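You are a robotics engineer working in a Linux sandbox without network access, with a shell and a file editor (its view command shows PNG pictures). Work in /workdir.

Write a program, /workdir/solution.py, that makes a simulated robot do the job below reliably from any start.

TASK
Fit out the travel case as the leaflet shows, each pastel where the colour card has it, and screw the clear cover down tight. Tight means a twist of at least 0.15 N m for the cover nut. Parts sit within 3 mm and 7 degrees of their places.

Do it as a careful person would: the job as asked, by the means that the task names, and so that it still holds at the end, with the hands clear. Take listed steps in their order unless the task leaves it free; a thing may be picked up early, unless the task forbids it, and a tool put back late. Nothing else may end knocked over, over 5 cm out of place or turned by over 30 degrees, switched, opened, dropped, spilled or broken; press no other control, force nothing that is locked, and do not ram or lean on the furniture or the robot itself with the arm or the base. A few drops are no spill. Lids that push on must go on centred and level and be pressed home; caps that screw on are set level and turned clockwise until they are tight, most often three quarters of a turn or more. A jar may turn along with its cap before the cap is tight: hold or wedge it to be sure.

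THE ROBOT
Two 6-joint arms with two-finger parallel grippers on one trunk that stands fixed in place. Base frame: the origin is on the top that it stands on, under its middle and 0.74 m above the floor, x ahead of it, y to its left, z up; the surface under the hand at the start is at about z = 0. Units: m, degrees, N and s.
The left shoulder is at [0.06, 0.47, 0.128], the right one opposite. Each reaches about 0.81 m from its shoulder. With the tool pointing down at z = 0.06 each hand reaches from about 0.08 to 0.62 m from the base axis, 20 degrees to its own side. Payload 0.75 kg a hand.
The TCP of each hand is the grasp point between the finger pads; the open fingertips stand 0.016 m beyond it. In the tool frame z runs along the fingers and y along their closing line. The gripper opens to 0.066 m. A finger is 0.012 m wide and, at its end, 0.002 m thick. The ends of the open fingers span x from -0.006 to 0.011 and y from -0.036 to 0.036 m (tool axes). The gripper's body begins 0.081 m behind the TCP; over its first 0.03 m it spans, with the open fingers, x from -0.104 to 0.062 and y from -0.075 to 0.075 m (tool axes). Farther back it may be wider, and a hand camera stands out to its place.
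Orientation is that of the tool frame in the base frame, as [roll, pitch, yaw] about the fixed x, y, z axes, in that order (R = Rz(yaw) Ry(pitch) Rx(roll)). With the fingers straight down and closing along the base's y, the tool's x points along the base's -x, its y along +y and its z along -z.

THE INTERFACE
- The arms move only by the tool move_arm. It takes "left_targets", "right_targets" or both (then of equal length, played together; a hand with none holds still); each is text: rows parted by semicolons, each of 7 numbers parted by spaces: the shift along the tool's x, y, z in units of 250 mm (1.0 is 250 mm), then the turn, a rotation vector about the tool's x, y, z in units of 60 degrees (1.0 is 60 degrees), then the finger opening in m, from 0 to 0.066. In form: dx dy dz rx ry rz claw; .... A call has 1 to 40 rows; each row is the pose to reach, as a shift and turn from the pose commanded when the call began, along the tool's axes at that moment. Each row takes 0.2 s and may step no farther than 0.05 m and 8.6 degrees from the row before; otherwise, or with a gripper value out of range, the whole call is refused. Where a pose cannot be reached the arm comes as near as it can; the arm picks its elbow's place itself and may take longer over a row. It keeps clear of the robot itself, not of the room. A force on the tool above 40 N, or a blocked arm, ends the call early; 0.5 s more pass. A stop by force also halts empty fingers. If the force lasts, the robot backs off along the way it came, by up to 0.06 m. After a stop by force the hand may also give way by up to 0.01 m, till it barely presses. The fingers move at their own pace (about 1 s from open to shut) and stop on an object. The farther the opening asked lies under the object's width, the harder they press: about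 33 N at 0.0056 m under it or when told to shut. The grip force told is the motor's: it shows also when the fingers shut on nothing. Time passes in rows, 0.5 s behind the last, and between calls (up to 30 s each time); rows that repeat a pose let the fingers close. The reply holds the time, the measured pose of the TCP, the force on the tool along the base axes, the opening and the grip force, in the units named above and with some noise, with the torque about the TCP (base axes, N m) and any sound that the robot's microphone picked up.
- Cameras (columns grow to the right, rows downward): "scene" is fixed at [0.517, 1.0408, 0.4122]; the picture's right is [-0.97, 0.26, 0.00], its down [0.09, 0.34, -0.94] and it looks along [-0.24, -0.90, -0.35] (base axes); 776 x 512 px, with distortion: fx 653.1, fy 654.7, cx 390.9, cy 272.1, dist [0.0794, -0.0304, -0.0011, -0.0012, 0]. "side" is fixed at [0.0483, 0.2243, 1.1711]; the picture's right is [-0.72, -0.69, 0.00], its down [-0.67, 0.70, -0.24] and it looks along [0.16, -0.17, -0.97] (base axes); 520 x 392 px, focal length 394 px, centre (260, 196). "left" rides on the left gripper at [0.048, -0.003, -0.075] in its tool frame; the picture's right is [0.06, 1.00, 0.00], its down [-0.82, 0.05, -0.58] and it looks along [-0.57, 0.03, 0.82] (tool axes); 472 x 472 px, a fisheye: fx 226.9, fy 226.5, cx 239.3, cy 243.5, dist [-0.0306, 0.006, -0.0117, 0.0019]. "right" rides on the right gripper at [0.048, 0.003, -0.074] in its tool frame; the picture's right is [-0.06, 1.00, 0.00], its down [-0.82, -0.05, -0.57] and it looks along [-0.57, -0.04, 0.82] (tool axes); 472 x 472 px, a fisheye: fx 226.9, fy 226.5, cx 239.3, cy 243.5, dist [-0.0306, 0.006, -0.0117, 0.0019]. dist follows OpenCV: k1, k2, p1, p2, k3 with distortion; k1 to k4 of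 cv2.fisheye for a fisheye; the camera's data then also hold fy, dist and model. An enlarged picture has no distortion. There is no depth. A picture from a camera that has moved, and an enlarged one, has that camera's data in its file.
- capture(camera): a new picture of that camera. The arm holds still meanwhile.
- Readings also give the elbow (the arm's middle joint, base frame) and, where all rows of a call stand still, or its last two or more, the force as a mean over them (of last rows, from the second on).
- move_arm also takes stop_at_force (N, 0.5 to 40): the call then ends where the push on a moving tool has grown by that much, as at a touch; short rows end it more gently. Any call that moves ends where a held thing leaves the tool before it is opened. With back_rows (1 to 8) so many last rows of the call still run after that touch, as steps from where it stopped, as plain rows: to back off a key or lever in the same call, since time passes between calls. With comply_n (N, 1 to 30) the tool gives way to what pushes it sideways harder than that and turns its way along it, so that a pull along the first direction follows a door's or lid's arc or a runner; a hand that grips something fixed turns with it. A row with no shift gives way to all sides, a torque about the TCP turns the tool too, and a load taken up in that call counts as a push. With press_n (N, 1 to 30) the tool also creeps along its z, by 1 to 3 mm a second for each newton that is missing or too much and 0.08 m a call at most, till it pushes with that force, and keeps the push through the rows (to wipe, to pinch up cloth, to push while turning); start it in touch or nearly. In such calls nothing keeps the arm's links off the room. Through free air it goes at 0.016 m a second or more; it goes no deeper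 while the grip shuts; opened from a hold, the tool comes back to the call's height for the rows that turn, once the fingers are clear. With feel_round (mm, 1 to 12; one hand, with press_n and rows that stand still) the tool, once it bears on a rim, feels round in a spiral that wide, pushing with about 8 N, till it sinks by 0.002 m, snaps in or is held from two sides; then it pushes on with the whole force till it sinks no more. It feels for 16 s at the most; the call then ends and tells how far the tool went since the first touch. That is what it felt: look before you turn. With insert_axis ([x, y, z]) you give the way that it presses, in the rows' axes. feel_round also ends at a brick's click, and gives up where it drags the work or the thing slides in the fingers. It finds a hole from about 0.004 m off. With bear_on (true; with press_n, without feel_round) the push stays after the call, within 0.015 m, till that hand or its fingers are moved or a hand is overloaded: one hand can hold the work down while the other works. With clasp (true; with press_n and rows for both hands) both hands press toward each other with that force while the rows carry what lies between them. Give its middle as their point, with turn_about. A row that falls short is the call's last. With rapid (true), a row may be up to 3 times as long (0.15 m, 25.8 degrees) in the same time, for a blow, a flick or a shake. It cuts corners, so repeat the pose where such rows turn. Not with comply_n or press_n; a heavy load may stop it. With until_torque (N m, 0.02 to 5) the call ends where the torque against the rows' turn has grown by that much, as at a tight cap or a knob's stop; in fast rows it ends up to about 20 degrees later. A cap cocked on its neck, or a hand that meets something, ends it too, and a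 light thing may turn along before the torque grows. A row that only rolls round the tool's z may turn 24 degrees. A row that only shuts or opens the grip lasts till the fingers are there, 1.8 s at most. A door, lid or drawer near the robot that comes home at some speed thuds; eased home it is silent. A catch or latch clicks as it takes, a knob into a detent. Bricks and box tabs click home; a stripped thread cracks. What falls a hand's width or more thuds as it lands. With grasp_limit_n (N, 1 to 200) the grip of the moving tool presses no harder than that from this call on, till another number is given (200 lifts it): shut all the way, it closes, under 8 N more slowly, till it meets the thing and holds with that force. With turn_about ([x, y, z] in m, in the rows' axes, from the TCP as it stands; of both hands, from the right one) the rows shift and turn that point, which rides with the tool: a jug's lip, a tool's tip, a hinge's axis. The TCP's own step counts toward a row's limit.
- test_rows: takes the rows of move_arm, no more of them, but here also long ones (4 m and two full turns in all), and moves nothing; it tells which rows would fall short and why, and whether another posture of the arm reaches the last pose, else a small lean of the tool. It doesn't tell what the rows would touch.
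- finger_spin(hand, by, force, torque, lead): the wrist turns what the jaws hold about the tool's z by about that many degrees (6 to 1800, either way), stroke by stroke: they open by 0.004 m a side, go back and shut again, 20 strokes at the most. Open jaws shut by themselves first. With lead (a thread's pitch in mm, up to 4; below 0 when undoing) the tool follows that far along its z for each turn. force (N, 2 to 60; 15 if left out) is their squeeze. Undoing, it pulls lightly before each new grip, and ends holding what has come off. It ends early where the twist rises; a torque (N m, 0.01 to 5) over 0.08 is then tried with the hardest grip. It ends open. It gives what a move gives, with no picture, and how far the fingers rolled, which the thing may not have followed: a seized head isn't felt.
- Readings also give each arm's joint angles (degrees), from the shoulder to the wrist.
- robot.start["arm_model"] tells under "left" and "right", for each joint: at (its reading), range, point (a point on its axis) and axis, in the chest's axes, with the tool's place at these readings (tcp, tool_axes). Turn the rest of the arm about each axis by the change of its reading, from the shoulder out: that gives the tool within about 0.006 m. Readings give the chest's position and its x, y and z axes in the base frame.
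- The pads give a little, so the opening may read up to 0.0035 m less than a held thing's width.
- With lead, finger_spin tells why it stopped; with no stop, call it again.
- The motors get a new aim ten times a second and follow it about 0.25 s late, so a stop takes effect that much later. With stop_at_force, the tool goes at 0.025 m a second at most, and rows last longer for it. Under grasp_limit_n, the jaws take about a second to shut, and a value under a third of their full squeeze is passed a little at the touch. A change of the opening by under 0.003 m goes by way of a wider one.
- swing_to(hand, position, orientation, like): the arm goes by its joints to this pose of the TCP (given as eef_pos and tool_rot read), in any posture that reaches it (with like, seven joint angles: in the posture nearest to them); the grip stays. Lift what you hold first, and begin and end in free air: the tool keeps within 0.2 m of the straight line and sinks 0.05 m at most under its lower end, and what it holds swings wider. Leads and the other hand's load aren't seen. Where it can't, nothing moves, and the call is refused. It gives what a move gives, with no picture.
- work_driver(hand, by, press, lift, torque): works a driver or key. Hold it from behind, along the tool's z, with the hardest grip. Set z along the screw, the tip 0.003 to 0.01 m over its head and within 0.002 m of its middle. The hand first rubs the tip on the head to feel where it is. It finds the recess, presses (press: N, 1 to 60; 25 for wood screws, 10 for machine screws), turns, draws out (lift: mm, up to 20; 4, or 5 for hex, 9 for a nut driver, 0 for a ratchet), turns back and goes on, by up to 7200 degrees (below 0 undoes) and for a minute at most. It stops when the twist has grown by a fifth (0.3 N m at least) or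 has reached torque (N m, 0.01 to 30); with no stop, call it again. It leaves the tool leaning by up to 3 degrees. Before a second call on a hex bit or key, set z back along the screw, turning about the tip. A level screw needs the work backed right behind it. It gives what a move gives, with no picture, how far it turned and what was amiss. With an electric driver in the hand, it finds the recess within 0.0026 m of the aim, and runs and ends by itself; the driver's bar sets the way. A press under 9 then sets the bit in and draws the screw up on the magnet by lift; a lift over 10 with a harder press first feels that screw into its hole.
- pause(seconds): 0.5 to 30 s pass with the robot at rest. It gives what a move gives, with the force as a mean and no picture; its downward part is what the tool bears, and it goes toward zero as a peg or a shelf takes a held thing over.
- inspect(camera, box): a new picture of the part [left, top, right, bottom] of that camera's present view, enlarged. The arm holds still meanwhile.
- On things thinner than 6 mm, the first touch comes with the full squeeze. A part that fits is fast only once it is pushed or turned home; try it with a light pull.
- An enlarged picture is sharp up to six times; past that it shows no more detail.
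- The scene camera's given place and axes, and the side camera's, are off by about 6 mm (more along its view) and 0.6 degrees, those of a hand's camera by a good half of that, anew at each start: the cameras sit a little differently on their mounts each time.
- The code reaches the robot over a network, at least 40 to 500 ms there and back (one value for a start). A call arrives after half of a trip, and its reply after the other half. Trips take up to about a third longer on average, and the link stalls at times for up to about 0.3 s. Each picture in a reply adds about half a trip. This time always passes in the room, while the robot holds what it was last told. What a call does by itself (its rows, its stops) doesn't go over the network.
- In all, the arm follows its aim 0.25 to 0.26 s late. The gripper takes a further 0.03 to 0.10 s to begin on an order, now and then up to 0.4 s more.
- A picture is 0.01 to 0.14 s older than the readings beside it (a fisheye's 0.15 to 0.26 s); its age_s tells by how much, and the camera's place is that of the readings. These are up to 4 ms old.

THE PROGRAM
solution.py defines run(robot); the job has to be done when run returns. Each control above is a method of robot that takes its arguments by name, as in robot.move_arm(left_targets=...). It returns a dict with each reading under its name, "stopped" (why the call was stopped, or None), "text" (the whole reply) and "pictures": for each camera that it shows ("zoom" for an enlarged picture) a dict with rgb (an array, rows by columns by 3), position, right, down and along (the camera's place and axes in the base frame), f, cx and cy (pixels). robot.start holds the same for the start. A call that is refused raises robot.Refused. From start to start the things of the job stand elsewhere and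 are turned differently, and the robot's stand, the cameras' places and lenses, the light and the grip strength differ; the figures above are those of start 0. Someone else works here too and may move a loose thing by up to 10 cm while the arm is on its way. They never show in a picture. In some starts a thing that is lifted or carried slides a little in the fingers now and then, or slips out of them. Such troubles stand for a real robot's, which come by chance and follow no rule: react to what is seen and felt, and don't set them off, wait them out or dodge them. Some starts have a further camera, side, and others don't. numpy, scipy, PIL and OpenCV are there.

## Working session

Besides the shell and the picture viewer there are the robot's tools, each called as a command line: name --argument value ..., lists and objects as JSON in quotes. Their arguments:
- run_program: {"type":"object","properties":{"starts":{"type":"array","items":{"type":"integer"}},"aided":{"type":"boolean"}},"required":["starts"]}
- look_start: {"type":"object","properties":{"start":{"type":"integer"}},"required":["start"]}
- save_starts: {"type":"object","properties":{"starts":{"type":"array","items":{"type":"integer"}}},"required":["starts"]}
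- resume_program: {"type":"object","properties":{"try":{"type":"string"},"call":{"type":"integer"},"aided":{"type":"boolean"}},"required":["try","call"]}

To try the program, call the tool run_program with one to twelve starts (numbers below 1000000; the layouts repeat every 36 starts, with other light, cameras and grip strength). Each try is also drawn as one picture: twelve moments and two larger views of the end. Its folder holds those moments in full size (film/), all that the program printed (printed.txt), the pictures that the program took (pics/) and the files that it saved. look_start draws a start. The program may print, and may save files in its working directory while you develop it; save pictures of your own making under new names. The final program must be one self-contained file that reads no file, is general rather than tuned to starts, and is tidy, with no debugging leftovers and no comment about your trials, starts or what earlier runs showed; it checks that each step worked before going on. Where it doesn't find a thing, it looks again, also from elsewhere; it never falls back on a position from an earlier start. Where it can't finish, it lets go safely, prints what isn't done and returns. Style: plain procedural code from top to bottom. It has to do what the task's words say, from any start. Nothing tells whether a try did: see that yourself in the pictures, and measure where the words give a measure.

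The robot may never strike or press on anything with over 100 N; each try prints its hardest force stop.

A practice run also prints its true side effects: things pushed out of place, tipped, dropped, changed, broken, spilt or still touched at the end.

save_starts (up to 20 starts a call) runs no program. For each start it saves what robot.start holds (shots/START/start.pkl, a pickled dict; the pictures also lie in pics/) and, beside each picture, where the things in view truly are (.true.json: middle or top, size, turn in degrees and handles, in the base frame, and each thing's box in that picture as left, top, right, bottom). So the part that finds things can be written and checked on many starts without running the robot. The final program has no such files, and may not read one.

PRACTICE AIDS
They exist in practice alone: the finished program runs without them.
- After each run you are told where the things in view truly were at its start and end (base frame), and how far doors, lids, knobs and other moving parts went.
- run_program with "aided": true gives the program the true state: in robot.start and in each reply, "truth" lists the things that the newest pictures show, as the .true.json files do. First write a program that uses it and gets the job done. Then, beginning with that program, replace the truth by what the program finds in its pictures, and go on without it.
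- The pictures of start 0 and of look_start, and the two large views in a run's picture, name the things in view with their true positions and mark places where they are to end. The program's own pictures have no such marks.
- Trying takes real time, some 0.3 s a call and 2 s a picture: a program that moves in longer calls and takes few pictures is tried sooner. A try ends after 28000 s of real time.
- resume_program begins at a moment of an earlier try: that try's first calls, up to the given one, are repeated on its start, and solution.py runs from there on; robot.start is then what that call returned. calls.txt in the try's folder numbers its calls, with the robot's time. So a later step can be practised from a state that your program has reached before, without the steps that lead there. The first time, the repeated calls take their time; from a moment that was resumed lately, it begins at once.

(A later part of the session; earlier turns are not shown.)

```bash
cd /workdir && wc -l src/*.py && cat src/60_find.py
```

```text
   28 src/00_head.py
   57 src/10_geometry.py
   51 src/20_arm.py
  179 src/30_motion.py
  140 src/40_vision.py
  116 src/50_shapes.py
   93 src/55_calibration.py
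  254 src/60_find.py
  165 src/70_plan.py
   91 src/75_survey.py
  245 src/80_handle.py
  109 src/90_job.py
 1528 total
# ---------------------------------------------------------------- finding the things

CELL = 2 * MM
TABLE_X, TABLE_Y = np.arange(-0.07, 0.7, CELL), np.arange(-0.575, 0.69, CELL)
CARD, LEAFLET = (0.303, 0.216), (0.426, 0.303)
CARD_FIELDS = [(up, across) for across in (102, 34, -34, -102) for up in (66, 108, 150)]
KNOB_TINT, NUT_TINT = np.array([0.55, 0.42, 0.33]), np.array([1, 0.85, 0.3])
PASTEL_TINTS = {"red": (0.93, 0.27, 0.32), "orange": (1.07, 0.64, 0.32), "yellow": (1.1, 1.01, 0.3), "blue": (0.27, 0.43, 0.94),
                "purple": (0.55, 0.34, 0.8), "pink": (1.06, 0.73, 0.91), "brown": (0.56, 0.37, 0.27), "green": (0.39, 0.72, 0.33),
                "teal": (0.26, 0.79, 0.84), "black": (0.24, 0.23, 0.25), "grey": (0.7, 0.71, 0.77), "white": (1.1, 1.12, 1.14)}


def grid(xs, ys, z=0.0):
    return np.stack(np.broadcast_arrays(xs[:, None], ys[None], z), -1)


def edge_map(views, z):
    """The edges that the views show at this height over the table, as products xx, 2 xy and yy of a capped gradient."""
    total, weights = 0, 1e-3
    for view in views:
        image, seen = from_above(view, TABLE_X, TABLE_Y, z)
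        along_x, along_y = np.gradient(np.log(image + 40), axis=(0, 1))
        xx, xy, yy = ((a * b).sum(2) for a, b in ((along_x, along_x), (along_x, along_y), (along_y, along_y)))
        eye = view["camera"][:3, 3]
        weight = seen * (eye[2] / ((TABLE_X[:, None] - eye[0]) ** 2 + (TABLE_Y - eye[1]) ** 2 + eye[2] ** 2)) ** 4
        total, weights = total + np.dstack([xx, 2 * xy, yy]) * (weight / (xx + yy + 0.028 ** 2))[..., None], weights + weight
    return np.float32(total / weights[..., None])


def edge_along(edges, start, end):
    """For each cell of an edge map, how well an edge runs along the line between these offsets from it."""
    points = line_edges(start, end, 100)
    span = int(max(norm(start), norm(end)) / CELL) + 2
    x, y = (np.maximum(1 - abs(points[:, [axis]] / CELL - np.arange(-span, span + 1)), 0) for axis in (0, 1))
    cos, sin = points[0, 3:5]
    return cv2.filter2D(edges @ np.float32([sin * sin - 0.3, -sin * cos, cos * cos - 0.3]), -1, np.float32(x.T @ y / 70))


def outline(kind):
    """The lines around a thing's top, which is a rectangle or else a circle."""
    x, y, _ = SIZE[kind] / 2
    rectangle = np.array([[x, y, 0], [0, y, 0], [-x, y, 0], [-x, -y, 0], [0, -y, 0], [x, -y, 0]])
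    corners = ring_edges(1.04 * x, 0, 8)[:, :3] if x == y else rectangle
    return np.stack([corners, np.roll(corners, 1, 0)], 1)


def matches(edges, usable, lines, degrees, most):
    """The poses, at any of these turns, at which all the lines lie on edges, with their scores and the best first."""
    scores = np.array([np.mean([np.log(np.maximum(edge_along(edges, *line), 0) + 0.1) for line in apply(turn("z", yaw * DEG), lines)], 0)
                       for yaw in degrees])
    best = np.exp(scores.max(0)) * usable
    rows, columns = np.nonzero((best == ndimage.maximum_filter(best, 11)) & (best > 0.2))
    order = np.argsort(-best[rows, columns])[:most]
    return [(best[i, j], flat(TABLE_X[i], TABLE_Y[j], 0, degrees[scores[:, i, j].argmax()] * DEG))
            for i, j in zip(rows[order], columns[order])]


def nearest_views(views, pose, count):
    """The nearest views that show all around the pose."""
    points = apply(pose, ring_edges(15 * MM, 10 * MM, 8)[:, :3])
    showing = [view for view in views if (sample(view["free"], project(view, points)) > 2).all()]
    return sorted(showing, key=lambda view: norm(eye_in(view, pose)))[:count]


def tint(view, pose, kind):
    """The colour of a thing's top as a share of that of the table around it."""
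    length, width, height = SIZE[kind]
    top = ring_edges(1, height, 16)[:, :3] * [0.33 * length, 0.28 * width, 1]
    rings = [ring_edges(1, 0, 40)[:, :3] * (SIZE[kind] / 2 + gap) for gap in (0.022, 0.03, 0.04)]
    around = project(view, apply(pose, np.concatenate(rings)))
    ground = sample(view["image"], around)[sample(view["free"], around) > 2]
    return np.median(sample(view["image"], project(view, apply(pose, top))), 0) / np.percentile(ground, 65, axis=0)


def unlikeness(tints, names):
    """How much each tint differs from each named colour. Brightness counts less, as the light may be patchy."""
    difference = np.array(tints)[:, None] - [PASTEL_TINTS[name] for name in names]
    return norm(difference - 0.65 * difference.mean(2, keepdims=True), axis=2)


def outside(pose, half, points):
    """How far points lie outside a box about this pose; negative within."""
    excess = abs(apply(inv(pose), points)) - half
    return norm(np.maximum(excess, 0), axis=-1) + np.minimum(excess.max(-1), 0)


def board_prints(views, pose, ups, acrosses):
    """What each view shows on a grid in the plane of a board, and where it shows that well."""
    points = apply(pose, grid(ups, acrosses))
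    images, seen = [], []
    for view in views:
        pixels, ray = project(view, points), view["camera"][:3, 3] - points
        images.append(sample(view["image"], pixels))
        seen.append((sample(view["free"], pixels) > 3) & (ray @ pose[:3, 2] > 0.5 * norm(ray, axis=2)))
    return np.array(images), np.float32(seen)


def find_board(views, y, width, height):
    """The leaning board near y, as the plane on which the views agree about the print. Its pose is at the middle of
    its foot, with x up the board and z out of its face."""
    step = 3 * MM

    def plane(values):
        return flat(values[0] / 100, y, 0, values[1] * 5 * DEG) @ turn("y", -60 * DEG)

    def agreement(values, blur, reach):
        images, seen = board_prints(views, plane(values), np.arange(0.02, height, step), np.arange(-reach, reach, step))
        fine, coarse = (ndimage.gaussian_filter(np.log(images[..., 2] + 20) * seen, (0, size, size))
                        / (ndimage.gaussian_filter(seen, (0, size, size)) + 1e-6) for size in (blur, 3 * blur))
        detail = (fine - coarse) * seen
        return detail.sum(0) ** 2 - (detail ** 2).sum(0), (detail ** 2).sum(0), seen.sum(0)

    def cost(values, blur):
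        shared, energy, count = agreement(values, blur, 0.45 * width)
        return -shared.sum() / ((energy * (count - 1)).sum() + 1e-6)

    views = sorted(views, key=lambda view: abs(view["camera"][1, 3] - y) + 0.3 * abs(view["camera"][1, 2]))[:5]
    values = min(itertools.product(np.arange(44, 66, 1.5), range(-4, 5, 2)), key=lambda values: cost(values, 2))
    for blur in (2, 0.7):
        simplex = values + np.eye(3, 2) * blur / 2
        values = minimize(cost, values, (blur,), "Nelder-Mead", options={"initial_simplex": simplex, "xatol": 0.05, "fatol": 1}).x
    shared, _, count = agreement(values, 0.7, width)
    printed = np.clip(np.maximum(shared / (count * (count - 1) + 1e-6), 0).mean(0), 0, 0.003)
    window = np.convolve(np.ones(round((width - 0.02) / step)), np.ones(5))
    dbg("board", values, cost(values, 0.7))  #D
    return plane(values) @ shift(y=np.convolve(printed, window, "same").argmax() * step - width)


def sharpness(views, edges, pose):
    """How strong the pictures' edges are where these edges lie."""
    gradient = np.concatenate([edge_profiles(view, edges, pose, 1)[0] for view in views])
    return np.minimum(norm(gradient, axis=2).max(1), 40).sum() / (len(gradient) + 100)


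def find_boards(views):
    """The colour card and the leaflet, each as its pose, width and height."""
    card = find_board(views, -0.15, *CARD)
    fields = [(up - 16, up + 16, across - 28, across + 28) for up, across in CARD_FIELDS] + [(38, 177.5, -141.7, 141.7)]
    edges = np.concatenate([box_edges(boxes_mm((*field, -0.1, 0, 1)), 12 * MM) for field in fields])
    facing = facing_views(views, card)[:4]
    fits = [fit_pose(facing, lambda eye: edges, card @ shift(y=y), spread([3, 10, 3], [1.5, 0.3, 1]), (14, 5))
            for y in np.arange(-115, 116, 23) * MM]
    fit = max(fits, key=lambda fit: sharpness(facing, edges, fit["pose"]))
    dbg("card shares", np.array([fit["share"] for fit in fits]))  #D
    dbg_fit("card", facing_views(views, card)[:1], lambda eye: edges, fit, card)  #D
    views = [masked(view, [apply(fit["pose"], edges[:, :3] * [1.25, 1.1, 1])]) for view in views]
    return [(fit["pose"], *CARD), (find_board(views, 0.3, *LEAFLET), *LEAFLET)]


def facing_views(views, card):
    """The views in the order of how well they show the card."""
    ups, acrosses = np.linspace(0.04, 0.18, 9), np.linspace(-0.14, 0.14, 15)
    return sorted(views, key=lambda view: -board_prints([view], card, ups, acrosses)[1].mean() / norm(eye_in(view, card)) ** 0.3)


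def read_card(views, card):
    """The name of the colour in each field of the card."""
    colours, names = [], list(PASTEL_TINTS)
    for up, across in CARD_FIELDS:
        acrosses = np.linspace(across - 22, across + 22, 20) * MM
        images, seen = board_prints(views, card, (up + np.array([-11, -10, 10, 11])) * MM, acrosses)
        paper, clear = board_prints(views, card, np.linspace(9, 32, 8) * MM, acrosses)
        shares = [np.median(image[part > 0], 0) / np.percentile(white[rest > 0], 80, axis=0)
                  for image, part, white, rest in zip(images, seen, paper, clear) if part.mean() > 0.3 and rest.mean() > 0.2]
        if not shares:
            raise Trouble("the colour card can't be read")
        colours.append(np.median(shares, 0))
    unlike = unlikeness(colours, names)
    fields, chosen = linear_sum_assignment(unlike ** 2)
    dbg("CARD", unlike[fields, chosen], chosen)  #D
    if unlike[fields, chosen].max() > 0.45:
        raise Trouble("the card's colours are unclear")
    return [names[k] for k in chosen]


def open_table(world, margin):
    """Which cells of the table lie so far from the fixtures."""
    points = grid(TABLE_X, TABLE_Y)
    fixtures = [(world["case"], (0.082, 0.161, 1)), (world["case"] @ shift(-0.08), (0.022, 0.055, 1))]
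    fixtures += [(flat(*pose[:2, 3], 0, yaw_of(pose)) @ shift(0.2), (0.2, width / 2, 1)) for pose, width, _ in world["boards"]]
    fixtures += [(world["rack"], (0.035, 0.044, 1))] if "rack" in world else []
    fixtures += [(shift(*arm["shoulder"]) @ shift(-0.1), (0.17, 0.085, 1)) for arm in world["arms"]]
    return np.all([outside(pose, half, points) > margin for pose, half in fixtures], 0) & (norm(points, axis=-1) > 0.055)


def fit_boxes(views, boxes, found):
    """The best fit of a body on the table, from any of these matches."""
    edges, doubt = box_edges(boxes, 4 * MM), spread([6, 6, 0.2], [0.05, 0.05, 3])
    fits = [fit_pose(nearest_views(views, pose, 4), lambda eye: unhidden(edges, boxes, eye), pose, doubt, (9, 3))
            for _, pose in found if nearest_views(views, pose, 1)]
    dbg("boxes", [round(float(fit["share"]), 2) for fit in fits])  #D
    if not fits:
        raise Trouble("the rack or the tray is not in sight")
    return level(max(fits, key=lambda fit: fit["share"])["pose"], 0)


def find_rack(world, views):
    """The rack, by the tops of its three dividers."""
    lines = np.concatenate([outline("divider") + [0, y, 0] for y in ROW_X])
    poses = matches(edge_map(views, 26 * MM), open_table(world, 35 * MM), lines, range(0, 180, 6), 2)
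    return fit_boxes(views, np.r_[solid("rack"), boxes_mm(*[(-63, 63, y - 2.5, y + 2.5, 4, 26.6, 2) for y in ROW_X / MM])], poses)


def find_tray(world, views):
    return fit_boxes(views, TRAY_BOXES, matches(edge_map(views, 11 * MM), open_table(world, 0.1), outline("tray"), range(-20, 21, 2), 2))


def cover_around(views, knob):
    """The cover's pose about its knob: the turn at which its outline is a step to a darker tint."""
    outline = box_edges(solid("cover"), 4 * MM)
    outline = outline[outline[:, 2] < MM, :3]
    outward = np.sign(outline) * (abs(outline) > SIZE["cover"] / 2) * 3 * MM
    poses = [flat(*knob[:3, 3], yaw) for yaw in np.arange(0, 180, 0.5) * DEG]
    score = 0
    for view in views:
        pixels = [project(view, np.array([apply(pose, outline + side * outward + [0, 0, 1.5 * MM]) for pose in poses])) for side in (1, -1)]
        seen = np.all([sample(view["free"], part) > 2 for part in pixels], 0)
        outer, inner = (np.log(sample(view["image"], part)[..., 0] + 5) for part in pixels)
        score = score + (seen * np.interp(outer - inner, (-0.3, -0.06, 0.06, 0.2, 0.4), (0, -1, 1, 1, 0))).sum(1)
    dbg("cover score", round(score.max()), round(np.roll(score, -score.argmax())[40:-40].max()))  #D
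    return poses[score.argmax()]


def in_case(world, pose):
    return outside(world["case"], (0.069, 0.148, 1), pose[:3, 3]) < 0


def floor_under(world, pose):
    return TRAY_FLOOR if outside(world["tray"], SIZE["tray"] * [0.5, 0.5, 9], pose[:3, 3]) < 0 else 0.0


def recognise(views, kind, expected, doubt):
    """What the views show of a thing of this kind near the pose: its pose, its colour and the evidence for it."""
    fit = fit_pose(views, SHAPE[kind], expected, doubt, (8, 3))
    thing = {"kind": kind, "pose": fit["pose"], "evidence": 0}
    for view in views if len(views) == 1 and fit["count"] > 20 else nearest_views(views, fit["pose"], 1):
        colour = tint(view, fit["pose"], MARK[kind])
        unlike = {"pastel": norm([*PASTEL_TINTS.values()] - colour, axis=1).min(), "cover": norm(colour - KNOB_TINT),
                  "nut": norm(colour / colour[0] - NUT_TINT), "divider": 0}[kind]
        thing.update(colour=colour, evidence=fit["share"] + min(0.5 * norm(colour - 1), 0.3) - 2 * max(unlike - 0.17, 0))
    if len(views) == 1: dbg_fit(kind, views, SHAPE[kind], fit, expected); dbg("   evidence", round(thing["evidence"], 2), thing.get("colour"))  #D
    return thing


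def find_loose(world, views, kind):
    """All that looks like a thing of this kind on the open table."""
    mark = MARK[kind]
    degrees = range(0, 180, 12) if kind == "pastel" else [0]
    found = []
    for score, pose in matches(edge_map(views, SIZE[mark][2] + MM), open_table(world, 6 * MM), outline(mark), degrees, 20):
        if score > 0.5 and nearest_views(views, pose, 1):
            thing = recognise(nearest_views(views, pose, 2), kind, level(pose, floor_under(world, pose)), spread([3, 3, 1], [0.1, 0.1, 8]))
            found.append({**thing, "evidence": thing["evidence"] + 2 * (score - 0.7)})
    return [thing for thing in found if thing["evidence"] > 0.5]
```

```bash
cd /workdir && cat src/75_survey.py && cat src/70_plan.py
```

```text
# ---------------------------------------------------------------- looking the table over

LOOKOUTS = ((0.49, 0.40, 0.25, 0, 10), (0.45, 0.17, 0.28, 0, 30), (0.43, 0.12, 0.22, 0, 0), (0.26, 0.06, 0.2, -60, 0),
            (0.09, 0.13, 0.2, -80, 0), (0.14, 0.22, 0.2, -70, -15), (0.28, 0.26, 0.2, -20, -10), (0.33, 0.45, 0.23, 0, -10))
LOOKOUT_CHANGES = ((0, 0, 0, 0, 0), (0, 0.04, 0, 15, 0), (0, 0.04, 0.01, -15, -5), (0, 0.07, 0.02, 0, 0))


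def look_around(world, change):
    """Views of the whole table from high above, by one hand after the other."""
    views = []
    for arm in world["arms"]:
        park(arm)
    for arm in world["arms"]:
        arm["opening"] = OPEN
        for x, y, z, yaw, lean in np.add(LOOKOUTS, change):
            follow(arm, way_through(arm, [tool_of(arm), down(x, y * arm["side"], z, yaw * arm["side"] * DEG, lean * DEG)]))
            views.append(look(arm))
    return views


def survey(world, views):
    """Find the fixtures and calibrate the arms. Gives the views with their cameras placed anew."""
    world.pop("rack", None)
    for arm in world["arms"]:
        calibrate_mount(arm, [view for view in views if view["arm"] is arm])
    for view in map(posed, views):
        score, pose = rough_case(view)
        seen = sight_case(world, view, pose, spread(10, 2), (16, 6)) if score > 0.45 else None
        if seen is not None:
            world["case"] = seen
    if "case" not in world:
        raise Trouble("the case is not in sight")
    calibrate(world)
    views = [posed(view) for view in views]
    world["boards"] = find_boards(views)
    world["colours"] = read_card(views, world["boards"][0][0])
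    world["rack"] = find_rack(world, views)
    world["tray"] = find_tray(world, views)
    world["loose"] = [{"kind": "divider", "pose": world["rack"] @ shift(0, y, RACK_FLOOR)} for y in ROW_X]
    for arm in world["arms"]:
        for x, y, z, yaw, lean in ((-0.06, 0.06, 0.12, 0, 0), (0, 0.05, 0.11, -90, 15), (0, 0.13, 0.1, -170, 0)):
            travel(world, arm, within_reach(arm, world["case"] @ down(x, y * arm["side"], z, yaw * arm["side"] * DEG, lean * DEG)))
            sight_case(world, look(arm), world["case"], spread(3, 0.7), (6,))
    calibrate(world)
    return [posed(view) for view in views]


def misses(world, thing):
    """How often a hand has come to the thing's spot in vain."""
    return sum(apart(thing["pose"], pose) < 10 * MM for pose in world["vacant"])


def take_stock(world, views):
    """Note where the parts lie that are still to be fitted."""
    world["loose"] = [thing for thing in world["loose"]
                      if (thing["kind"] == "divider" or in_case(world, thing["pose"])) and misses(world, thing) < 4]
    wanted = [place["kind"] for place in world["to do"]]
    for thing in world["loose"]:
        wanted.remove(thing["kind"])
    found = [thing for kind in sorted(set(wanted) - {"divider"}) for thing in find_loose(world, views, kind)]
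    for thing in found:
        thing["evidence"] -= 0.25 * misses(world, thing)
    for thing in sorted(found, key=lambda thing: -thing["evidence"]):
        if thing["kind"] in wanted and all(apart(thing["pose"], other["pose"]) > 17 * MM for other in world["loose"]):
            if thing["kind"] == "cover":
                thing["pose"] = cover_around(nearest_views(views, thing["pose"], 6), thing["pose"])
            wanted.remove(thing["kind"])
            world["loose"].append(thing)
    world["stock taken"] = True
    dbg("STOCK missing", wanted, [(t["kind"], round(float(t["evidence"]), 2)) for t in world["loose"][-3:] if "evidence" in t], len(found))  #D


def get_bearings(world):
    """Find the fixtures and the parts, if need be by looking again from elsewhere."""
    for change in LOOKOUT_CHANGES:
        try:
            take_stock(world, survey(world, look_around(world, change)))
            return
        except Trouble as trouble:
            reason = trouble
    raise Stuck(reason)


def choices(world, place):
    """The loose things that belong at the place. Pastels are shared out among all open pockets by their colours."""
    things = [thing for thing in world["loose"] if thing["kind"] == place["kind"]]
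    if place["kind"] != "pastel" or not things:
        return things
    pockets = [other for other in world["to do"] if other["kind"] == "pastel"]
    unlike = unlikeness([thing["colour"] for thing in things], [world["colours"][pocket["field"]] for pocket in pockets])
    return [things[i] for i, j in zip(*linear_sum_assignment(np.minimum(unlike, 0.4))) if pockets[j] is place and unlike[i, j] < 0.3]
# ---------------------------------------------------------------- choosing grips and ways

JOINT_RANGE = np.array([[-125, -35, 15, -100, 15, -166], [125, 77, 152, 100, 121, 166]]) * DEG
PAD = np.array([3.8, 0, 12]) * MM


def obstacles(world, moving=None):
    """All that is known to stand in the room, the table first, as the frames and half sizes of boxes."""
    bodies = [(world["case"], np.concatenate([CASE_BOXES, CASE_FITTINGS, *world["fitted"].values()])), (np.eye(4), ROBOT_BOXES),
              (world["rack"], solid("rack")), (world["tray"], TRAY_BOXES)]
    bodies += [(pose, np.array([[0, height + 0.01, -width / 2 - 0.008, width / 2 + 0.008, -0.1, 0.004]]))
               for pose, width, height in world["boards"]]
    bodies += [(thing["pose"], solid(thing["kind"])) for thing in world["loose"] if thing is not moving]
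    frames = [inv(pose @ shift(*(box[0:6:2] + box[1:6:2]) / 2)) for pose, boxes in bodies for box in boxes]
    return np.array(frames), np.concatenate([(boxes[:, 1:6:2] - boxes[:, 0:6:2]) / 2 for _, boxes in bodies])


def gaps(room, points):
    """How far the nearest of the points stays from each obstacle."""
    frames, halves = room
    return (abs(frames[:, :3, :3] @ np.transpose(points) + frames[:, :3, 3:]) - halves[..., None]).max(1).min(1)


def grips(kind):
    """The ways to hold a thing: the tool's pose in the thing's frame, the width held, the opening before, a cost and
    whether it can be fitted like that. Where room is short, the fingers may come at a pastel askew and turn it as they shut."""
    length, width, _ = SIZE[MARK[kind]]
    yaws = {"pastel": (0, 90, 180, 270), "divider": (0, 180), "cover": (75, 105, 255, 285), "nut": range(0, 360, 30)}[kind]
    tips = {"pastel": (8.5, 13), "divider": (11.5,), "cover": (6,), "nut": (4,)}[kind]
    found = []
    for yaw, lean, tip in itertools.product(yaws, np.arange(-30, 41, 10) * DEG, tips):
        across = length if yaw % 180 else width
        height = (tip + 4 * np.cos(lean) + 5.6 * abs(np.sin(lean))) * MM
        tool = down(0, 0, height, yaw * DEG, lean) @ shift(*-PAD * [kind != "nut", 1, 1])
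        grip = {"tool": tool, "approach": tool, "width": across, "opening": across + 11 * MM,
                "cost": (4 if lean > 0 else 16) * lean ** 2 + 6 * (tip > tips[0]) + 2 * (across > width),
                "fits": across == width and not (kind == "nut" and lean)}
        skews = (-35, -20, 20, 35) if kind == "pastel" and across == width and tip == tips[0] else ()
        found += [grip] + [{**grip, "approach": turn("z", skew * DEG) @ tool, "opening": across + (11 + 0.35 * abs(skew)) * MM,
                            "cost": grip["cost"] + abs(skew) / 4, "fits": False} for skew in skews]
    return found


def strain(arm, tool):
    """How awkward it is for the arm to come down to this pose; infinite where it can't, or would lie across the trunk."""
    wrist = tool[:3, 3] - HAND * tool[:3, 2]
    if norm(wrist - arm["shoulder"]) > UPPER_ARM + FOREARM or wrist[0] < 0.085 and wrist[1] * arm["side"] < 0:
        return np.inf
    q = np.array([joints(arm, shift(z=lift) @ tool) for lift in (0, max(TRAVEL_HEIGHT - tool[2, 3], 0))])
    if (q < JOINT_RANGE[0]).any() or (q > JOINT_RANGE[1]).any():
        return np.inf
    return 8 * max(0.95 - q[0, 2], 0) ** 2 + q[0, 3] ** 2 + 0.05 * q[0, 5] ** 2


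def within_reach(arm, tool):
    """The pose, drawn toward the shoulder as far as needed."""
    x, y, z = tool[:3, 3] - HAND * tool[:3, 2] - arm["shoulder"]
    excess = max(1 - np.sqrt(0.585 ** 2 - z ** 2) / np.hypot(x, y), 0)
    return shift(-excess * x, -excess * y) @ tool


def effort(room, arm, tool, opening):
    """The cost of having the tool at this pose, with the fingers so wide."""
    cost = strain(arm, tool)
    if cost == np.inf:
        return cost
    gap = gaps(room, apply(tool, np.concatenate(hand_bodies(opening)))).min()
    return cost + np.interp(gap / MM, (-1, 0, 2, 6), (20, 8, 0.6, 0), left=np.inf)


def holds(world, room, kind, pose):
    """Each arm and grip that can hold a thing at this pose, with its cost, the easiest first."""
    found = [(grip["cost"] + effort(room, arm, pose @ grip["approach"], grip["opening"]), arm, grip)
             for grip in grips(kind) for arm in world["arms"]]
    return sorted((hold for hold in found if hold[0] < np.inf), key=lambda hold: hold[0])


def direct_move(room, firsts, goals):
    """The cheapest way to one of the goals in one grip: its cost, the arm, the grip and the goal."""
    moves = [(cost + effort(room, arm, goal @ grip["tool"], grip["opening"]), arm, grip, goal)
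             for cost, arm, grip in firsts for goal in goals]
    return min(moves, key=lambda move: move[0], default=[np.inf])


def move_by_table(room, firsts, lasts):
    """The first half of the cheapest way on which the thing is laid on the table and taken up anew."""
    table = grid(np.arange(0.09, 0.46, 0.025), np.arange(-0.4, 0.41, 0.025)).reshape(-1, 3)
    spots = sorted((point for point in table if gaps(room, [point])[1:].min() > 0.034), key=lambda point: norm(point - [0.2, 0, 0]))[:50]
    moves = []
    for point, yaw in itertools.product(spots, np.arange(0, 360, 30) * DEG):
        spot = flat(*point, yaw)
        halves = [min(((cost + strain(arm, spot @ grip["tool"]), arm, grip) for cost, arm, grip in options[:8]),
                      key=lambda half: half[0], default=[np.inf]) for options in (firsts, lasts)]
        moves.append((halves[0][0] + halves[1][0], spot, halves))
    for cost, spot, halves in sorted(moves, key=lambda move: move[0]):
        if cost < np.inf and all(effort(room, arm, spot @ grip["tool"], grip["opening"]) < strain(arm, spot @ grip["tool"]) + 0.4
                                 for _, arm, grip in halves):
            return cost, *halves[0][1:], spot
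    return [np.inf]


def way_through(arm, poses):
    """Poses from each of these to the next, by the joints but at a steadily changing height."""
    way = []
    for start, end in zip(poses, poses[1:]):
        leg = by_joints(arm, start, end, 0.032)
        way += [shift(z=z - pose[2, 3]) @ pose for pose, z in zip(leg, np.linspace(start[2, 3], end[2, 3], len(leg) + 1)[1:])]
    return way


def other_arm(world, arm):
    return next(other for other in world["arms"] if other is not arm)


def resting_pose(arm):
    return down(0.33, 0.45 * arm["side"], 0.23, 0, -10 * DEG)


def park(arm):
    if apart(tool_of(arm), resting_pose(arm)) > 0.03 or tool_of(arm)[2, 3] < 0.2:
        rise(arm)
        aside = max(0.25, tool_of(arm)[1, 3] * arm["side"])
        follow(arm, way_through(arm, [tool_of(arm), down(0.3, aside * arm["side"], 0.2), resting_pose(arm)]))


def draw_clear(world, arm):
    """Carry what the hand holds low over the table, to the nearest spot where it can rise clear of the arm's base."""
    thing = arm["load"]
    room, points = obstacles(world), points_on(thing["kind"], np.eye(4))
    start = level(thing["pose"], thing["pose"][2, 3] + 20 * MM)

    def merit(end):
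        low, high = (min(gaps(room, apply(pose, points)).min() for pose in way)
                     for way in (straight(start, end, 0.02, 10), [shift(z=z) @ end for z in (0.03, 0.06)]))
        return 3 * min(low, 5 * MM) + min(high, 20 * MM) - 0.1 * apart(start, end) - 0.01 * abs(yaw_of(inv(start) @ end))

    moves = itertools.product(np.arange(-20, 101, 20) * MM, np.arange(-100, 101, 25) * MM, np.arange(-60, 61, 20) * DEG)
    end = max((shift(x, y) @ start @ turn("z", yaw) for x, y, yaw in moves), key=merit)
    dbg("draw clear", (end - start)[:2, 3] / MM, round(yaw_of(inv(start) @ end) / DEG), round(merit(end) / MM))  #D
    way = straight(tool_of(arm) @ thing["held"], start, 7 * MM) + straight(start, end, 0.01, 4)
    follow(arm, [pose @ inv(thing["held"]) for pose in way])
    thing["pose"] = shift(z=-20 * MM) @ end


def travel(world, arm, tool):
    """Rise, cross over on the clearest way and come down to the pose, with the other arm out of the way."""
    park(other_arm(world, arm))
    rise(arm)
    room, points = obstacles(world), np.concatenate(hand_bodies(arm["opening"]))
    if arm["load"]:
        points = np.r_[points, points_on(arm["load"]["kind"], arm["load"]["held"])]
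    start, end = raised(tool_of(arm)), raised(tool)
    detours = [[down(x, y * arm["side"], z, yaw_of(pose) + np.pi) for pose in (start, end)]
               for x, y, z in ((0.36, 0.2, 0.1), (0.25, 0.15, 0.1), (0.33, 0.33, 0.1), (0.3, 0.2, 0.16), (0.13, 0.24, 0.1))]
    best = -np.inf, []
    for detour in [[]] + detours:
        way = way_through(arm, [start, *detour, end])
        gap = min((gaps(room, apply(pose, points)).min() for pose in way[:-1]), default=1)
        best = max(best, (gap, way), key=lambda entry: entry[0])
        if gap > 8 * MM:
            break
    dbg("travel", arm["name"], "gap", round(best[0] / MM), len(detour), len(best[1]))  #D
    if best[0] < -3 * MM:
        raise Trouble("there is no clear way")
    follow(arm, best[1] + [end] + straight(end, tool, 0.012))
```

```bash
cd /workdir && cat src/80_handle.py
```

```text
# ---------------------------------------------------------------- measuring a part from close by

def look_at(world, arm, thing):
    """Find the thing's pose anew from above it."""
    view = look(arm)
    seen = recognise([view], thing["kind"], thing["pose"], spread([4, 4, 0.7], [0.3, 0.3, 3 if thing["kind"] == "divider" else 8]))
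    if seen["evidence"] < 0.55:
        world["vacant"].append(thing["pose"])
        raise Trouble(f"the {thing['kind']} is not where it was")
    if thing["kind"] == "cover":
        seen["pose"] = flat(*seen["pose"][:3, 3], yaw_of(thing["pose"]))
    thing.update(seen)


def zoom_in(view, kind, pose):
    size = SIZE[MARK[kind]]
    return look_closely(view, apply(pose, size * [0, 0, 0.7]), 0.5 * size[0] + 10 * MM)


def case_as_seen(world, view, kind, pose):
    """The case's pose in a view in which a part at this pose hides some of it."""
    seen = sight_case(world, masked(view, [points_on(MARK[kind], pose)]), world["case"], spread(2, 0.5), (4,))
    return world["case"] if seen is None else seen


def side_view(world, arm, case, pose):
    """What the other hand sees of the divider that this one holds at the pose. The case's edges place its camera."""
    other = other_arm(world, arm)
    other["opening"] = OPEN
    post = within_reach(other, down(pose[0, 3], pose[1, 3] + 0.28 * other["side"], 0.15, -90 * DEG * other["side"], 15 * DEG))
    follow(other, way_through(other, [tool_of(other), post]))
    view = look_closely(look(other), np.r_[case[0, 3], pose[1, 3], CASE_TOP], 0.085)
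    view = masked(view, [apply(tool_of(arm), body) for body in hand_bodies(arm["width"])])
    fit = fit_pose([masked(view, [points_on("divider", pose)])], case_shape(world), case, spread(2, 0.3), (14, 4))
    dbg_fit("sidecase", [view], case_shape(world), fit, case)  #D
    return [{**view, "camera": case @ inv(fit["pose"]) @ view["camera"]}] if fit["share"] > 0.4 else []


def fit_load(arm, view, more=()):
    """Find how the thing lies in the fingers, between which it can slide and swivel."""
    thing = arm["load"]
    kind, expected = thing["kind"], view["tool"] @ thing["gripped"]
    closing = abs(thing["gripped"][1, :3])
    if kind == "pastel":
        views, searches, doubt = [view], (15, 5), spread(2.5 - 2.2 * closing, 0.4 + 1.6 * closing)
    else:
        views, searches = [zoom_in(view, kind, expected), *more], (48, 14, 5)
        doubt = spread([4, 0.1, 3], [0.05, 5, 0.3]) if kind == "divider" else spread(2.5 - 2 * closing, 1.5 + 3 * closing)
    fit = fit_pose(views, SHAPE[kind], expected, doubt, searches)
    for view in views: dbg_fit("held " + kind, [view], SHAPE[kind], fit, expected)  #D
    if fit["share"] > 0.4:
        thing["held"] = inv(tool_of(arm)) @ fit["pose"]


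def resting_poses(kind):
    """How a thing may come to rest at its seat: home, or with an end or a side or all of it on the rim."""
    rows = {"pastel": [(4, 0, 3.4, 0, 8), (7, 0, 3.4, 0, 8), (10, 0, 3.4, 0, 8), (0, 3, 3.5, 26, 0), (0, 6, 6, 0, 0)],
            "divider": [(0, 0, 6, 0, 5), (2, 0, 11.5, 0, 10.5), (0, 2, 23, 0, 0)],
            "cover": [(0, 0, 8.5, 0, 3.5), (2, 0, 17, 0, 0)], "nut": [(0, 0, z, 0, 0) for z in (3, 6, 14)]}[kind]
    middle = shift(z=SIZE[kind][2] / 2)
    return [np.eye(4)] + [middle @ twist(spread([side * x, side * y, z], [side * roll, -side * pitch, 0])) @ inv(middle)
                          for x, y, z, roll, pitch in rows for side in (1, -1)]


def look_at_seat(world, arm, thing, seat):
    """Find the pose of a thing that was set on its seat, from above and then aslant across its length, which tells
    heights. The case's edges place the camera while no cover lies on them. Gives the shift and the turn from the seat."""
    kind, goal = thing["kind"], world["case"] @ seat
    views = [look(arm)]
    arm["opening"], yaw = OPEN, -90 * DEG * arm["side"] * (kind == "divider")
    travel(world, arm, within_reach(arm, flat(*goal[:2, 3], 0, yaw) @ down(-0.03, 0, TRAVEL_HEIGHT, 0, 20 * DEG)))
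    views.append(look(arm))
    if kind != "nut":
        views = [{**view, "camera": world["case"] @ inv(case_as_seen(world, view, kind, goal)) @ view["camera"]} for view in views]
    boxes = np.concatenate([CASE_BOXES, *world["fitted"].values()])
    fits = [fit_pose(views, lambda eye: unhidden(SHAPE[kind](eye), boxes, eye, seat @ rest), goal @ rest, spread(1, 1.2), (4,))
            for rest in resting_poses(kind)]
    fit = max(fits, key=lambda fit: fit["share"])
    for view in views: dbg_fit("seated " + kind + str([round(float(f["share"]), 2) for f in (fits[0], max(fits[1:], key=lambda f: f["share"]))]), [view], SHAPE[kind], fit, goal)  #D
    if fit["share"] < 0.45:
        raise Trouble(f"the {kind} is not at its place")
    thing["pose"] = fit["pose"]
    dbg("SEAT", kind, round(fit["share"], 2), untwist(inv(goal) @ fit["pose"]) * U)  #D
    return np.split(untwist(inv(goal) @ fit["pose"]), 2)


# ---------------------------------------------------------------- taking up and setting down

SQUEEZE = {"divider": 200, "pastel": 14, "cover": 200, "nut": 20}
ENTRY = {"divider": 23 * MM, "pastel": 6 * MM, "cover": 17 * MM, "nut": 14 * MM}
PLAY = {"divider": 0.6 * MM, "pastel": 1.2 * MM, "cover": 1.2 * MM, "nut": 0.8 * MM}
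HOME = {"divider": 8 * MM, "pastel": 4 * MM, "cover": 5 * MM, "nut": 9.5 * MM}
HOVER = {"divider": 36 * MM, "pastel": 25 * MM, "cover": 31 * MM, "nut": 28 * MM}


def take_off_list(things, thing):
    things[:] = [other for other in things if other is not thing]


def reach_around(arm, thing, grip):
    arm["opening"] = grip["opening"]
    glide(arm, shift(z=22 * MM) @ thing["pose"] @ grip["approach"])
    if lower(arm, inv(grip["approach"]), thing["pose"], 10 * MM, 4 * MM) > 3 * MM:
        raise Trouble(f"the fingers don't get around the {thing['kind']}")


def take_up(world, arm, thing, grip):
    kind, held = thing["kind"], inv(grip["tool"])
    reach_around(arm, thing, grip)
    set_fingers(arm, 0, SQUEEZE[kind])
    dbg("width", arm["width"])  #D
    if not -4 * MM < arm["width"] - grip["width"] < 2 * MM or arm["width"] < 2 * MM:
        set_fingers(arm, min(max(grip["opening"], arm["width"] + 6 * MM), OPEN))
        world["vacant"].append(thing["pose"])
        raise Trouble(f"the fingers missed the {kind}")
    take_off_list(world["loose"], thing)
    arm["load"] = thing
    held[[0, 2], 3] = (inv(tool_of(arm)) @ thing["pose"])[[0, 2], 3]
    thing.update(gripped=held, held=held, grip=grip)
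    if in_case(world, thing["pose"]):
        lift_out(arm, ENTRY[kind])
    elif kind == "cover":
        draw_clear(world, arm)


def let_go(world, arm):
    thing, arm["load"] = arm["load"], None
    thing["pose"] = tool_of(arm) @ thing["held"]
    world["loose"].append(thing)
    set_fingers(arm, thing["grip"]["opening"])
    rise(arm)


def lay_down(world, arm, spot):
    """Lay what the hand holds on the table."""
    thing = arm["load"]
    travel(world, arm, shift(z=18 * MM) @ spot @ inv(thing["held"]))
    if thing["kind"] != "divider":
        fit_load(arm, look(arm))
    lower(arm, thing["held"], spot, 2 * MM, 3 * MM)
    let_go(world, arm)
    thing["pose"] = level(thing["pose"], spot[2, 3])


def insert(world, arm, seat):
    """Line up what the hand holds with its seat, a pose in the case's frame, and lower it home."""
    thing = arm["load"]
    kind, goal = thing["kind"], world["case"] @ seat
    for _ in range(3 if kind == "pastel" else 6):
        travel(world, arm, shift(z=HOVER[kind]) @ goal @ inv(thing["held"]))
        view, pose = look(arm), tool_of(arm) @ thing["held"]
        case = case_as_seen(world, view, kind, pose)
        fit_load(arm, view, side_view(world, arm, case, pose) if kind == "divider" else [])
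        goal = case @ seat
        off = untwist(inv(goal) @ tool_of(arm) @ thing["held"])
        dbg("line up", off * U)  #D
        if norm(off[3:5]) > 3 * DEG:
            continue
        left = lower(arm, thing["held"], goal, ENTRY[kind], PLAY[kind], SIZE[kind][0])
        dbg("LEFT", kind, round(left / MM, 1))  #D
        if left < HOME[kind] and (kind != "nut" or left > 2 * MM):
            return
        lift_out(arm, ENTRY[kind] - left)
    raise Trouble(f"the {kind} does not go home")


# ---------------------------------------------------------------- screwing

PITCH, STROKE_END, TIGHT = 1 * MM, 155 * DEG, 0.15
AROUND_NUT = SIZE["nut"][0] + 14 * MM


def shut_on_nut(arm, squeeze):
    set_fingers(arm, 0, squeeze)
    if arm["width"] < SIZE["nut"][0] - 3 * MM:
        raise Trouble("the fingers missed the nut")
    return tool_of(arm)


def tighten(arm, centre):
    """Turn a snug nut on in small steps, gripping it hard anew as the fingers slip, well past the twist that is asked,
    as the readings are rough. Gives the twist, beyond the wrist's own friction, that it bore in three readings."""
    idle, twists = [], [0, 0]
    for along_pads in np.array([2.5, 0, -0.5, 1, 0, -0.5]) * MM:
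        steer(arm, shift(*-along_pads * tool_of(arm)[:3, 0]) @ centre)
        for _ in range(2):
            roll(arm, 4 * DEG, 5)
            idle.append(arm["twist"])
        start = shut_on_nut(arm, 200)
        for _ in range(10):
            roll(arm, 4 * DEG, 5)
            twists.append(arm["twist"])
            borne = sorted(twists)[-3] - np.mean(idle)
            if borne > 1.7 * TIGHT or apart(tool_of(arm), start) > 3 * MM:
                break
        dbg("TWISTS", LOG[-1][2][arm["name"] + "_grasp_force"], round(borne, 2), round(tool_of(arm)[2, 3] / MM, 1), (inv(tool_of(arm)) @ centre)[:2, 3] / MM, round(np.mean(idle), 2), np.array(twists[-1 - _:]) - np.mean(idle))  #D
        set_fingers(arm, AROUND_NUT)
        if not 0.6 * TIGHT < borne < 1.7 * TIGHT:
            break
    return borne


def turn_home(arm, centre):
    """Turn the nut between the fingers down, stroke by stroke, and tighten it once it seems snug. Tells whether it got tight."""
    for stroke in range(12):
        shut_on_nut(arm, SQUEEZE["nut"])
        by = STROKE_END - joints(arm, arm["reading"])[5]
        try:
            roll(arm, by, 8.4, PITCH * by / (2 * np.pi), until_torque=0.1)
            centre, snug = level(tool_of(arm), centre[2, 3]), stroke > 8
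        except Trouble:
            snug = True
        dbg("stroke", tool_of(arm)[:3, 3] / MM, arm["width"], arm["twist"], arm["push"])  #D
        relief = 0.5 * MM * max(arm["push"], 0)
        set_fingers(arm, AROUND_NUT)
        if snug:
            steer(arm, centre)
        roll(arm, -STROKE_END - joints(arm, arm["reading"])[5], 22, -relief)
        if snug and tighten(arm, centre) > 1.3 * TIGHT:
            return True
        steer(arm, centre)
    return False


def screw_down(world, arm, seat):
    """Screw down the nut that the hand has set on its stud, with the fingertips well above the cover. Tells whether it
    was felt to be tight and seen to lie on the cover."""
    nut, arm["load"] = arm["load"], None
    hold = world["case"] @ seat @ shift(z=4 * MM)
    tool = hold @ nut["grip"]["tool"]
    for attempt in range(3):
        if attempt:
            reach_around(arm, {**nut, "pose": hold}, nut["grip"])
        try:
            tight = turn_home(arm, level(tool_of(arm), tool[2, 3]))
        except Trouble:
            tight = False
            set_fingers(arm, AROUND_NUT)
        travel(world, arm, raised(tool))
        off, _ = look_at_seat(world, arm, nut, seat)
        if norm(off[:2]) > 4 * MM:
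            raise Trouble("the nut is not on its stud")
        if tight and off[2] < 3.2 * MM:
            return True
    return False
```

```bash
cd /workdir && cat src/90_job.py && cat src/00_head.py
```

```text
# ---------------------------------------------------------------- the job

def list_places():
    """The places to fill, in the leaflet's order, with their poses in the case's frame."""
    places = [{"kind": "divider", "name": f"divider {k + 1}", "seat": flat(0, y, SLOT_FLOOR)} for k, y in enumerate(SLOT_Y)]
    places += [{"kind": "pastel", "name": f"pastel {k % 3 + 1} of bay {k // 3 + 1}", "field": k,
                "seat": flat(x, y, POCKET_FLOOR, np.pi / 2)} for k, (y, x) in enumerate(itertools.product(BAY_Y, ROW_X))]
    places += [{"kind": "cover", "name": "the cover", "seat": flat(0, 0, CASE_TOP, np.pi / 2)}]
    return places + [{"kind": "nut", "name": f"nut {k + 1}", "seat": flat(0, y, CASE_TOP + SIZE["cover"][2])} for k, y in enumerate(STUD_Y)]


def plan(world, thing, place):
    """The arm, the grip and the goal for the thing's next move, and whether that is its last."""
    room, kind = obstacles(world, thing), thing["kind"]
    goals = [world["case"] @ place["seat"] @ turn("z", yaw * DEG) for yaw in range(0, 360, 30 if kind == "nut" else 180)]
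    firsts, lasts = holds(world, room, kind, thing["pose"]), holds(world, room, kind, goals[0])
    direct = direct_move(room, [hold for hold in firsts if hold[2]["fits"]], goals)
    by_table = move_by_table(room, firsts, [hold for hold in lasts if hold[2]["fits"]]) if direct[0] > 3 else [np.inf]
    dbg("PLAN", place["name"], round(direct[0], 1), round(by_table[0], 1))  #D
    if min(direct[0], by_table[0]) == np.inf:
        raise Trouble(f"no grip takes the {kind} to its place")
    return (*direct[1:], True) if direct[0] < by_table[0] + 2.5 else (*by_table[1:], False)


def check_seat(world, arm, thing, seat):
    """Tells whether the thing sits at its place. If it doesn't, it stays among the loose things."""
    off, tilt = look_at_seat(world, arm, thing, seat)
    return norm(off) < 2.6 * MM and norm(tilt) < 5.5 * DEG


def advance(world, place):
    """Move the part for this place once. Tells whether it is home now."""
    for arm in world["arms"]:
        if arm["load"]:
            lay_down(world, arm, arm["load"]["pose"])
    for change in LOOKOUT_CHANGES:
        if not world["stock taken"] or not choices(world, place):
            take_stock(world, look_around(world, change))
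    if not choices(world, place):
        raise Stuck(f"the {place['kind']} is nowhere in sight")
    thing = min(choices(world, place), key=lambda thing: apart(thing["pose"], world["case"] @ place["seat"]))
    arm, grip, goal, last = plan(world, thing, place)
    arm["opening"] = max(grip["opening"], 0.04)
    travel(world, arm, raised(thing["pose"] @ grip["approach"], 0.075))
    if not in_case(world, thing["pose"]):
        look_at(world, arm, thing)
    if all(other is not thing for other in choices(world, place)):
        return False
    take_up(world, arm, thing, grip)
    if not last:
        lay_down(world, arm, goal)
        return False
    seat = inv(world["case"]) @ goal
    insert(world, arm, seat)
    if thing["kind"] == "nut":
        if not screw_down(world, arm, seat):
            print(f"Not done for certain: {place['name']} is on its stud, but may not be tight.")
    else:
        let_go(world, arm)
        if not check_seat(world, arm, thing, seat):
            dbg("TROUBLE not seated")  #D
            return False
    corners = points_on(MARK[thing["kind"]], place["seat"])
    world["fitted"][place["name"]] = np.r_[np.c_[corners.min(0) - MM, corners.max(0) + MM].ravel(), 0][None]
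    take_off_list(world["loose"], thing)
    return True


def fill(world, place):
    """Fill a place. After any trouble the table is looked over again."""
    reason = "it does not sit right"
    for _ in range(10):
        try:
            if advance(world, place):
                return
        except (Trouble, world["refused"]) as trouble:
            dbg("TROUBLE", trouble)  #D
            reason, world["stock taken"] = trouble, False
            for arm in world["arms"]:
                if arm["load"] and isinstance(trouble, Dropped):
                    dbg("DROPPED", (tool_of(arm) @ arm["load"]["held"])[:3, 3] / MM, arm["load"]["pose"][:3, 3] / MM, arm["width"])  #D
                    world["loose"].append(arm["load"])
                    arm["load"] = None
                    KEEP.setdefault("drop", []).append(slim(look(arm)))  #D
    raise Stuck(reason)


def run(robot):
    world = {"arms": [new_arm(name, robot) for name in ("left", "right")], "to do": list_places(), "fitted": {}, "vacant": [],
             "refused": robot.Refused}
    for arm in world["arms"]:
        note(arm, robot.start)
        lose_step(arm)
    try:
        for arm in world["arms"][::-1]:
            swing(arm, resting_pose(arm))
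        get_bearings(world)
        while world["to do"]:
            fill(world, world["to do"][0])
            world["to do"].pop(0)
    except (Trouble, Stuck, robot.Refused) as trouble:
        print(f"Stopped: {trouble}. Not done: {', '.join(place['name'] for place in world['to do'])}.")
    for arm in world["arms"]:
        try:
            if arm["load"]:
                lay_down(world, arm, arm["load"]["pose"])
            park(arm)
        except (Trouble, robot.Refused) as trouble:
            print(f"The {arm['name']} hand could not get clear: {trouble}.")
"""Fit out the travel case: three dividers, twelve pastels, the clear cover and its two nuts.

The hand cameras find everything by fitting the edges of known shapes. Each arm is calibrated against the case, and
each part is lined up with its place in a picture that shows both. Lengths are in m, poses are 4 x 4 matrices.
"""
import itertools

import cv2
import numpy as np
from numpy.linalg import inv, norm
from scipy import ndimage
from scipy.optimize import least_squares, linear_sum_assignment, minimize
from scipy.spatial.transform import Rotation

MM = 0.001
DEG = np.pi / 180


class Trouble(Exception):
    """A step did not work as planned."""


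class Dropped(Trouble):
    """What a hand held is gone."""


class Stuck(Exception):
    """Trying again would not help."""
```

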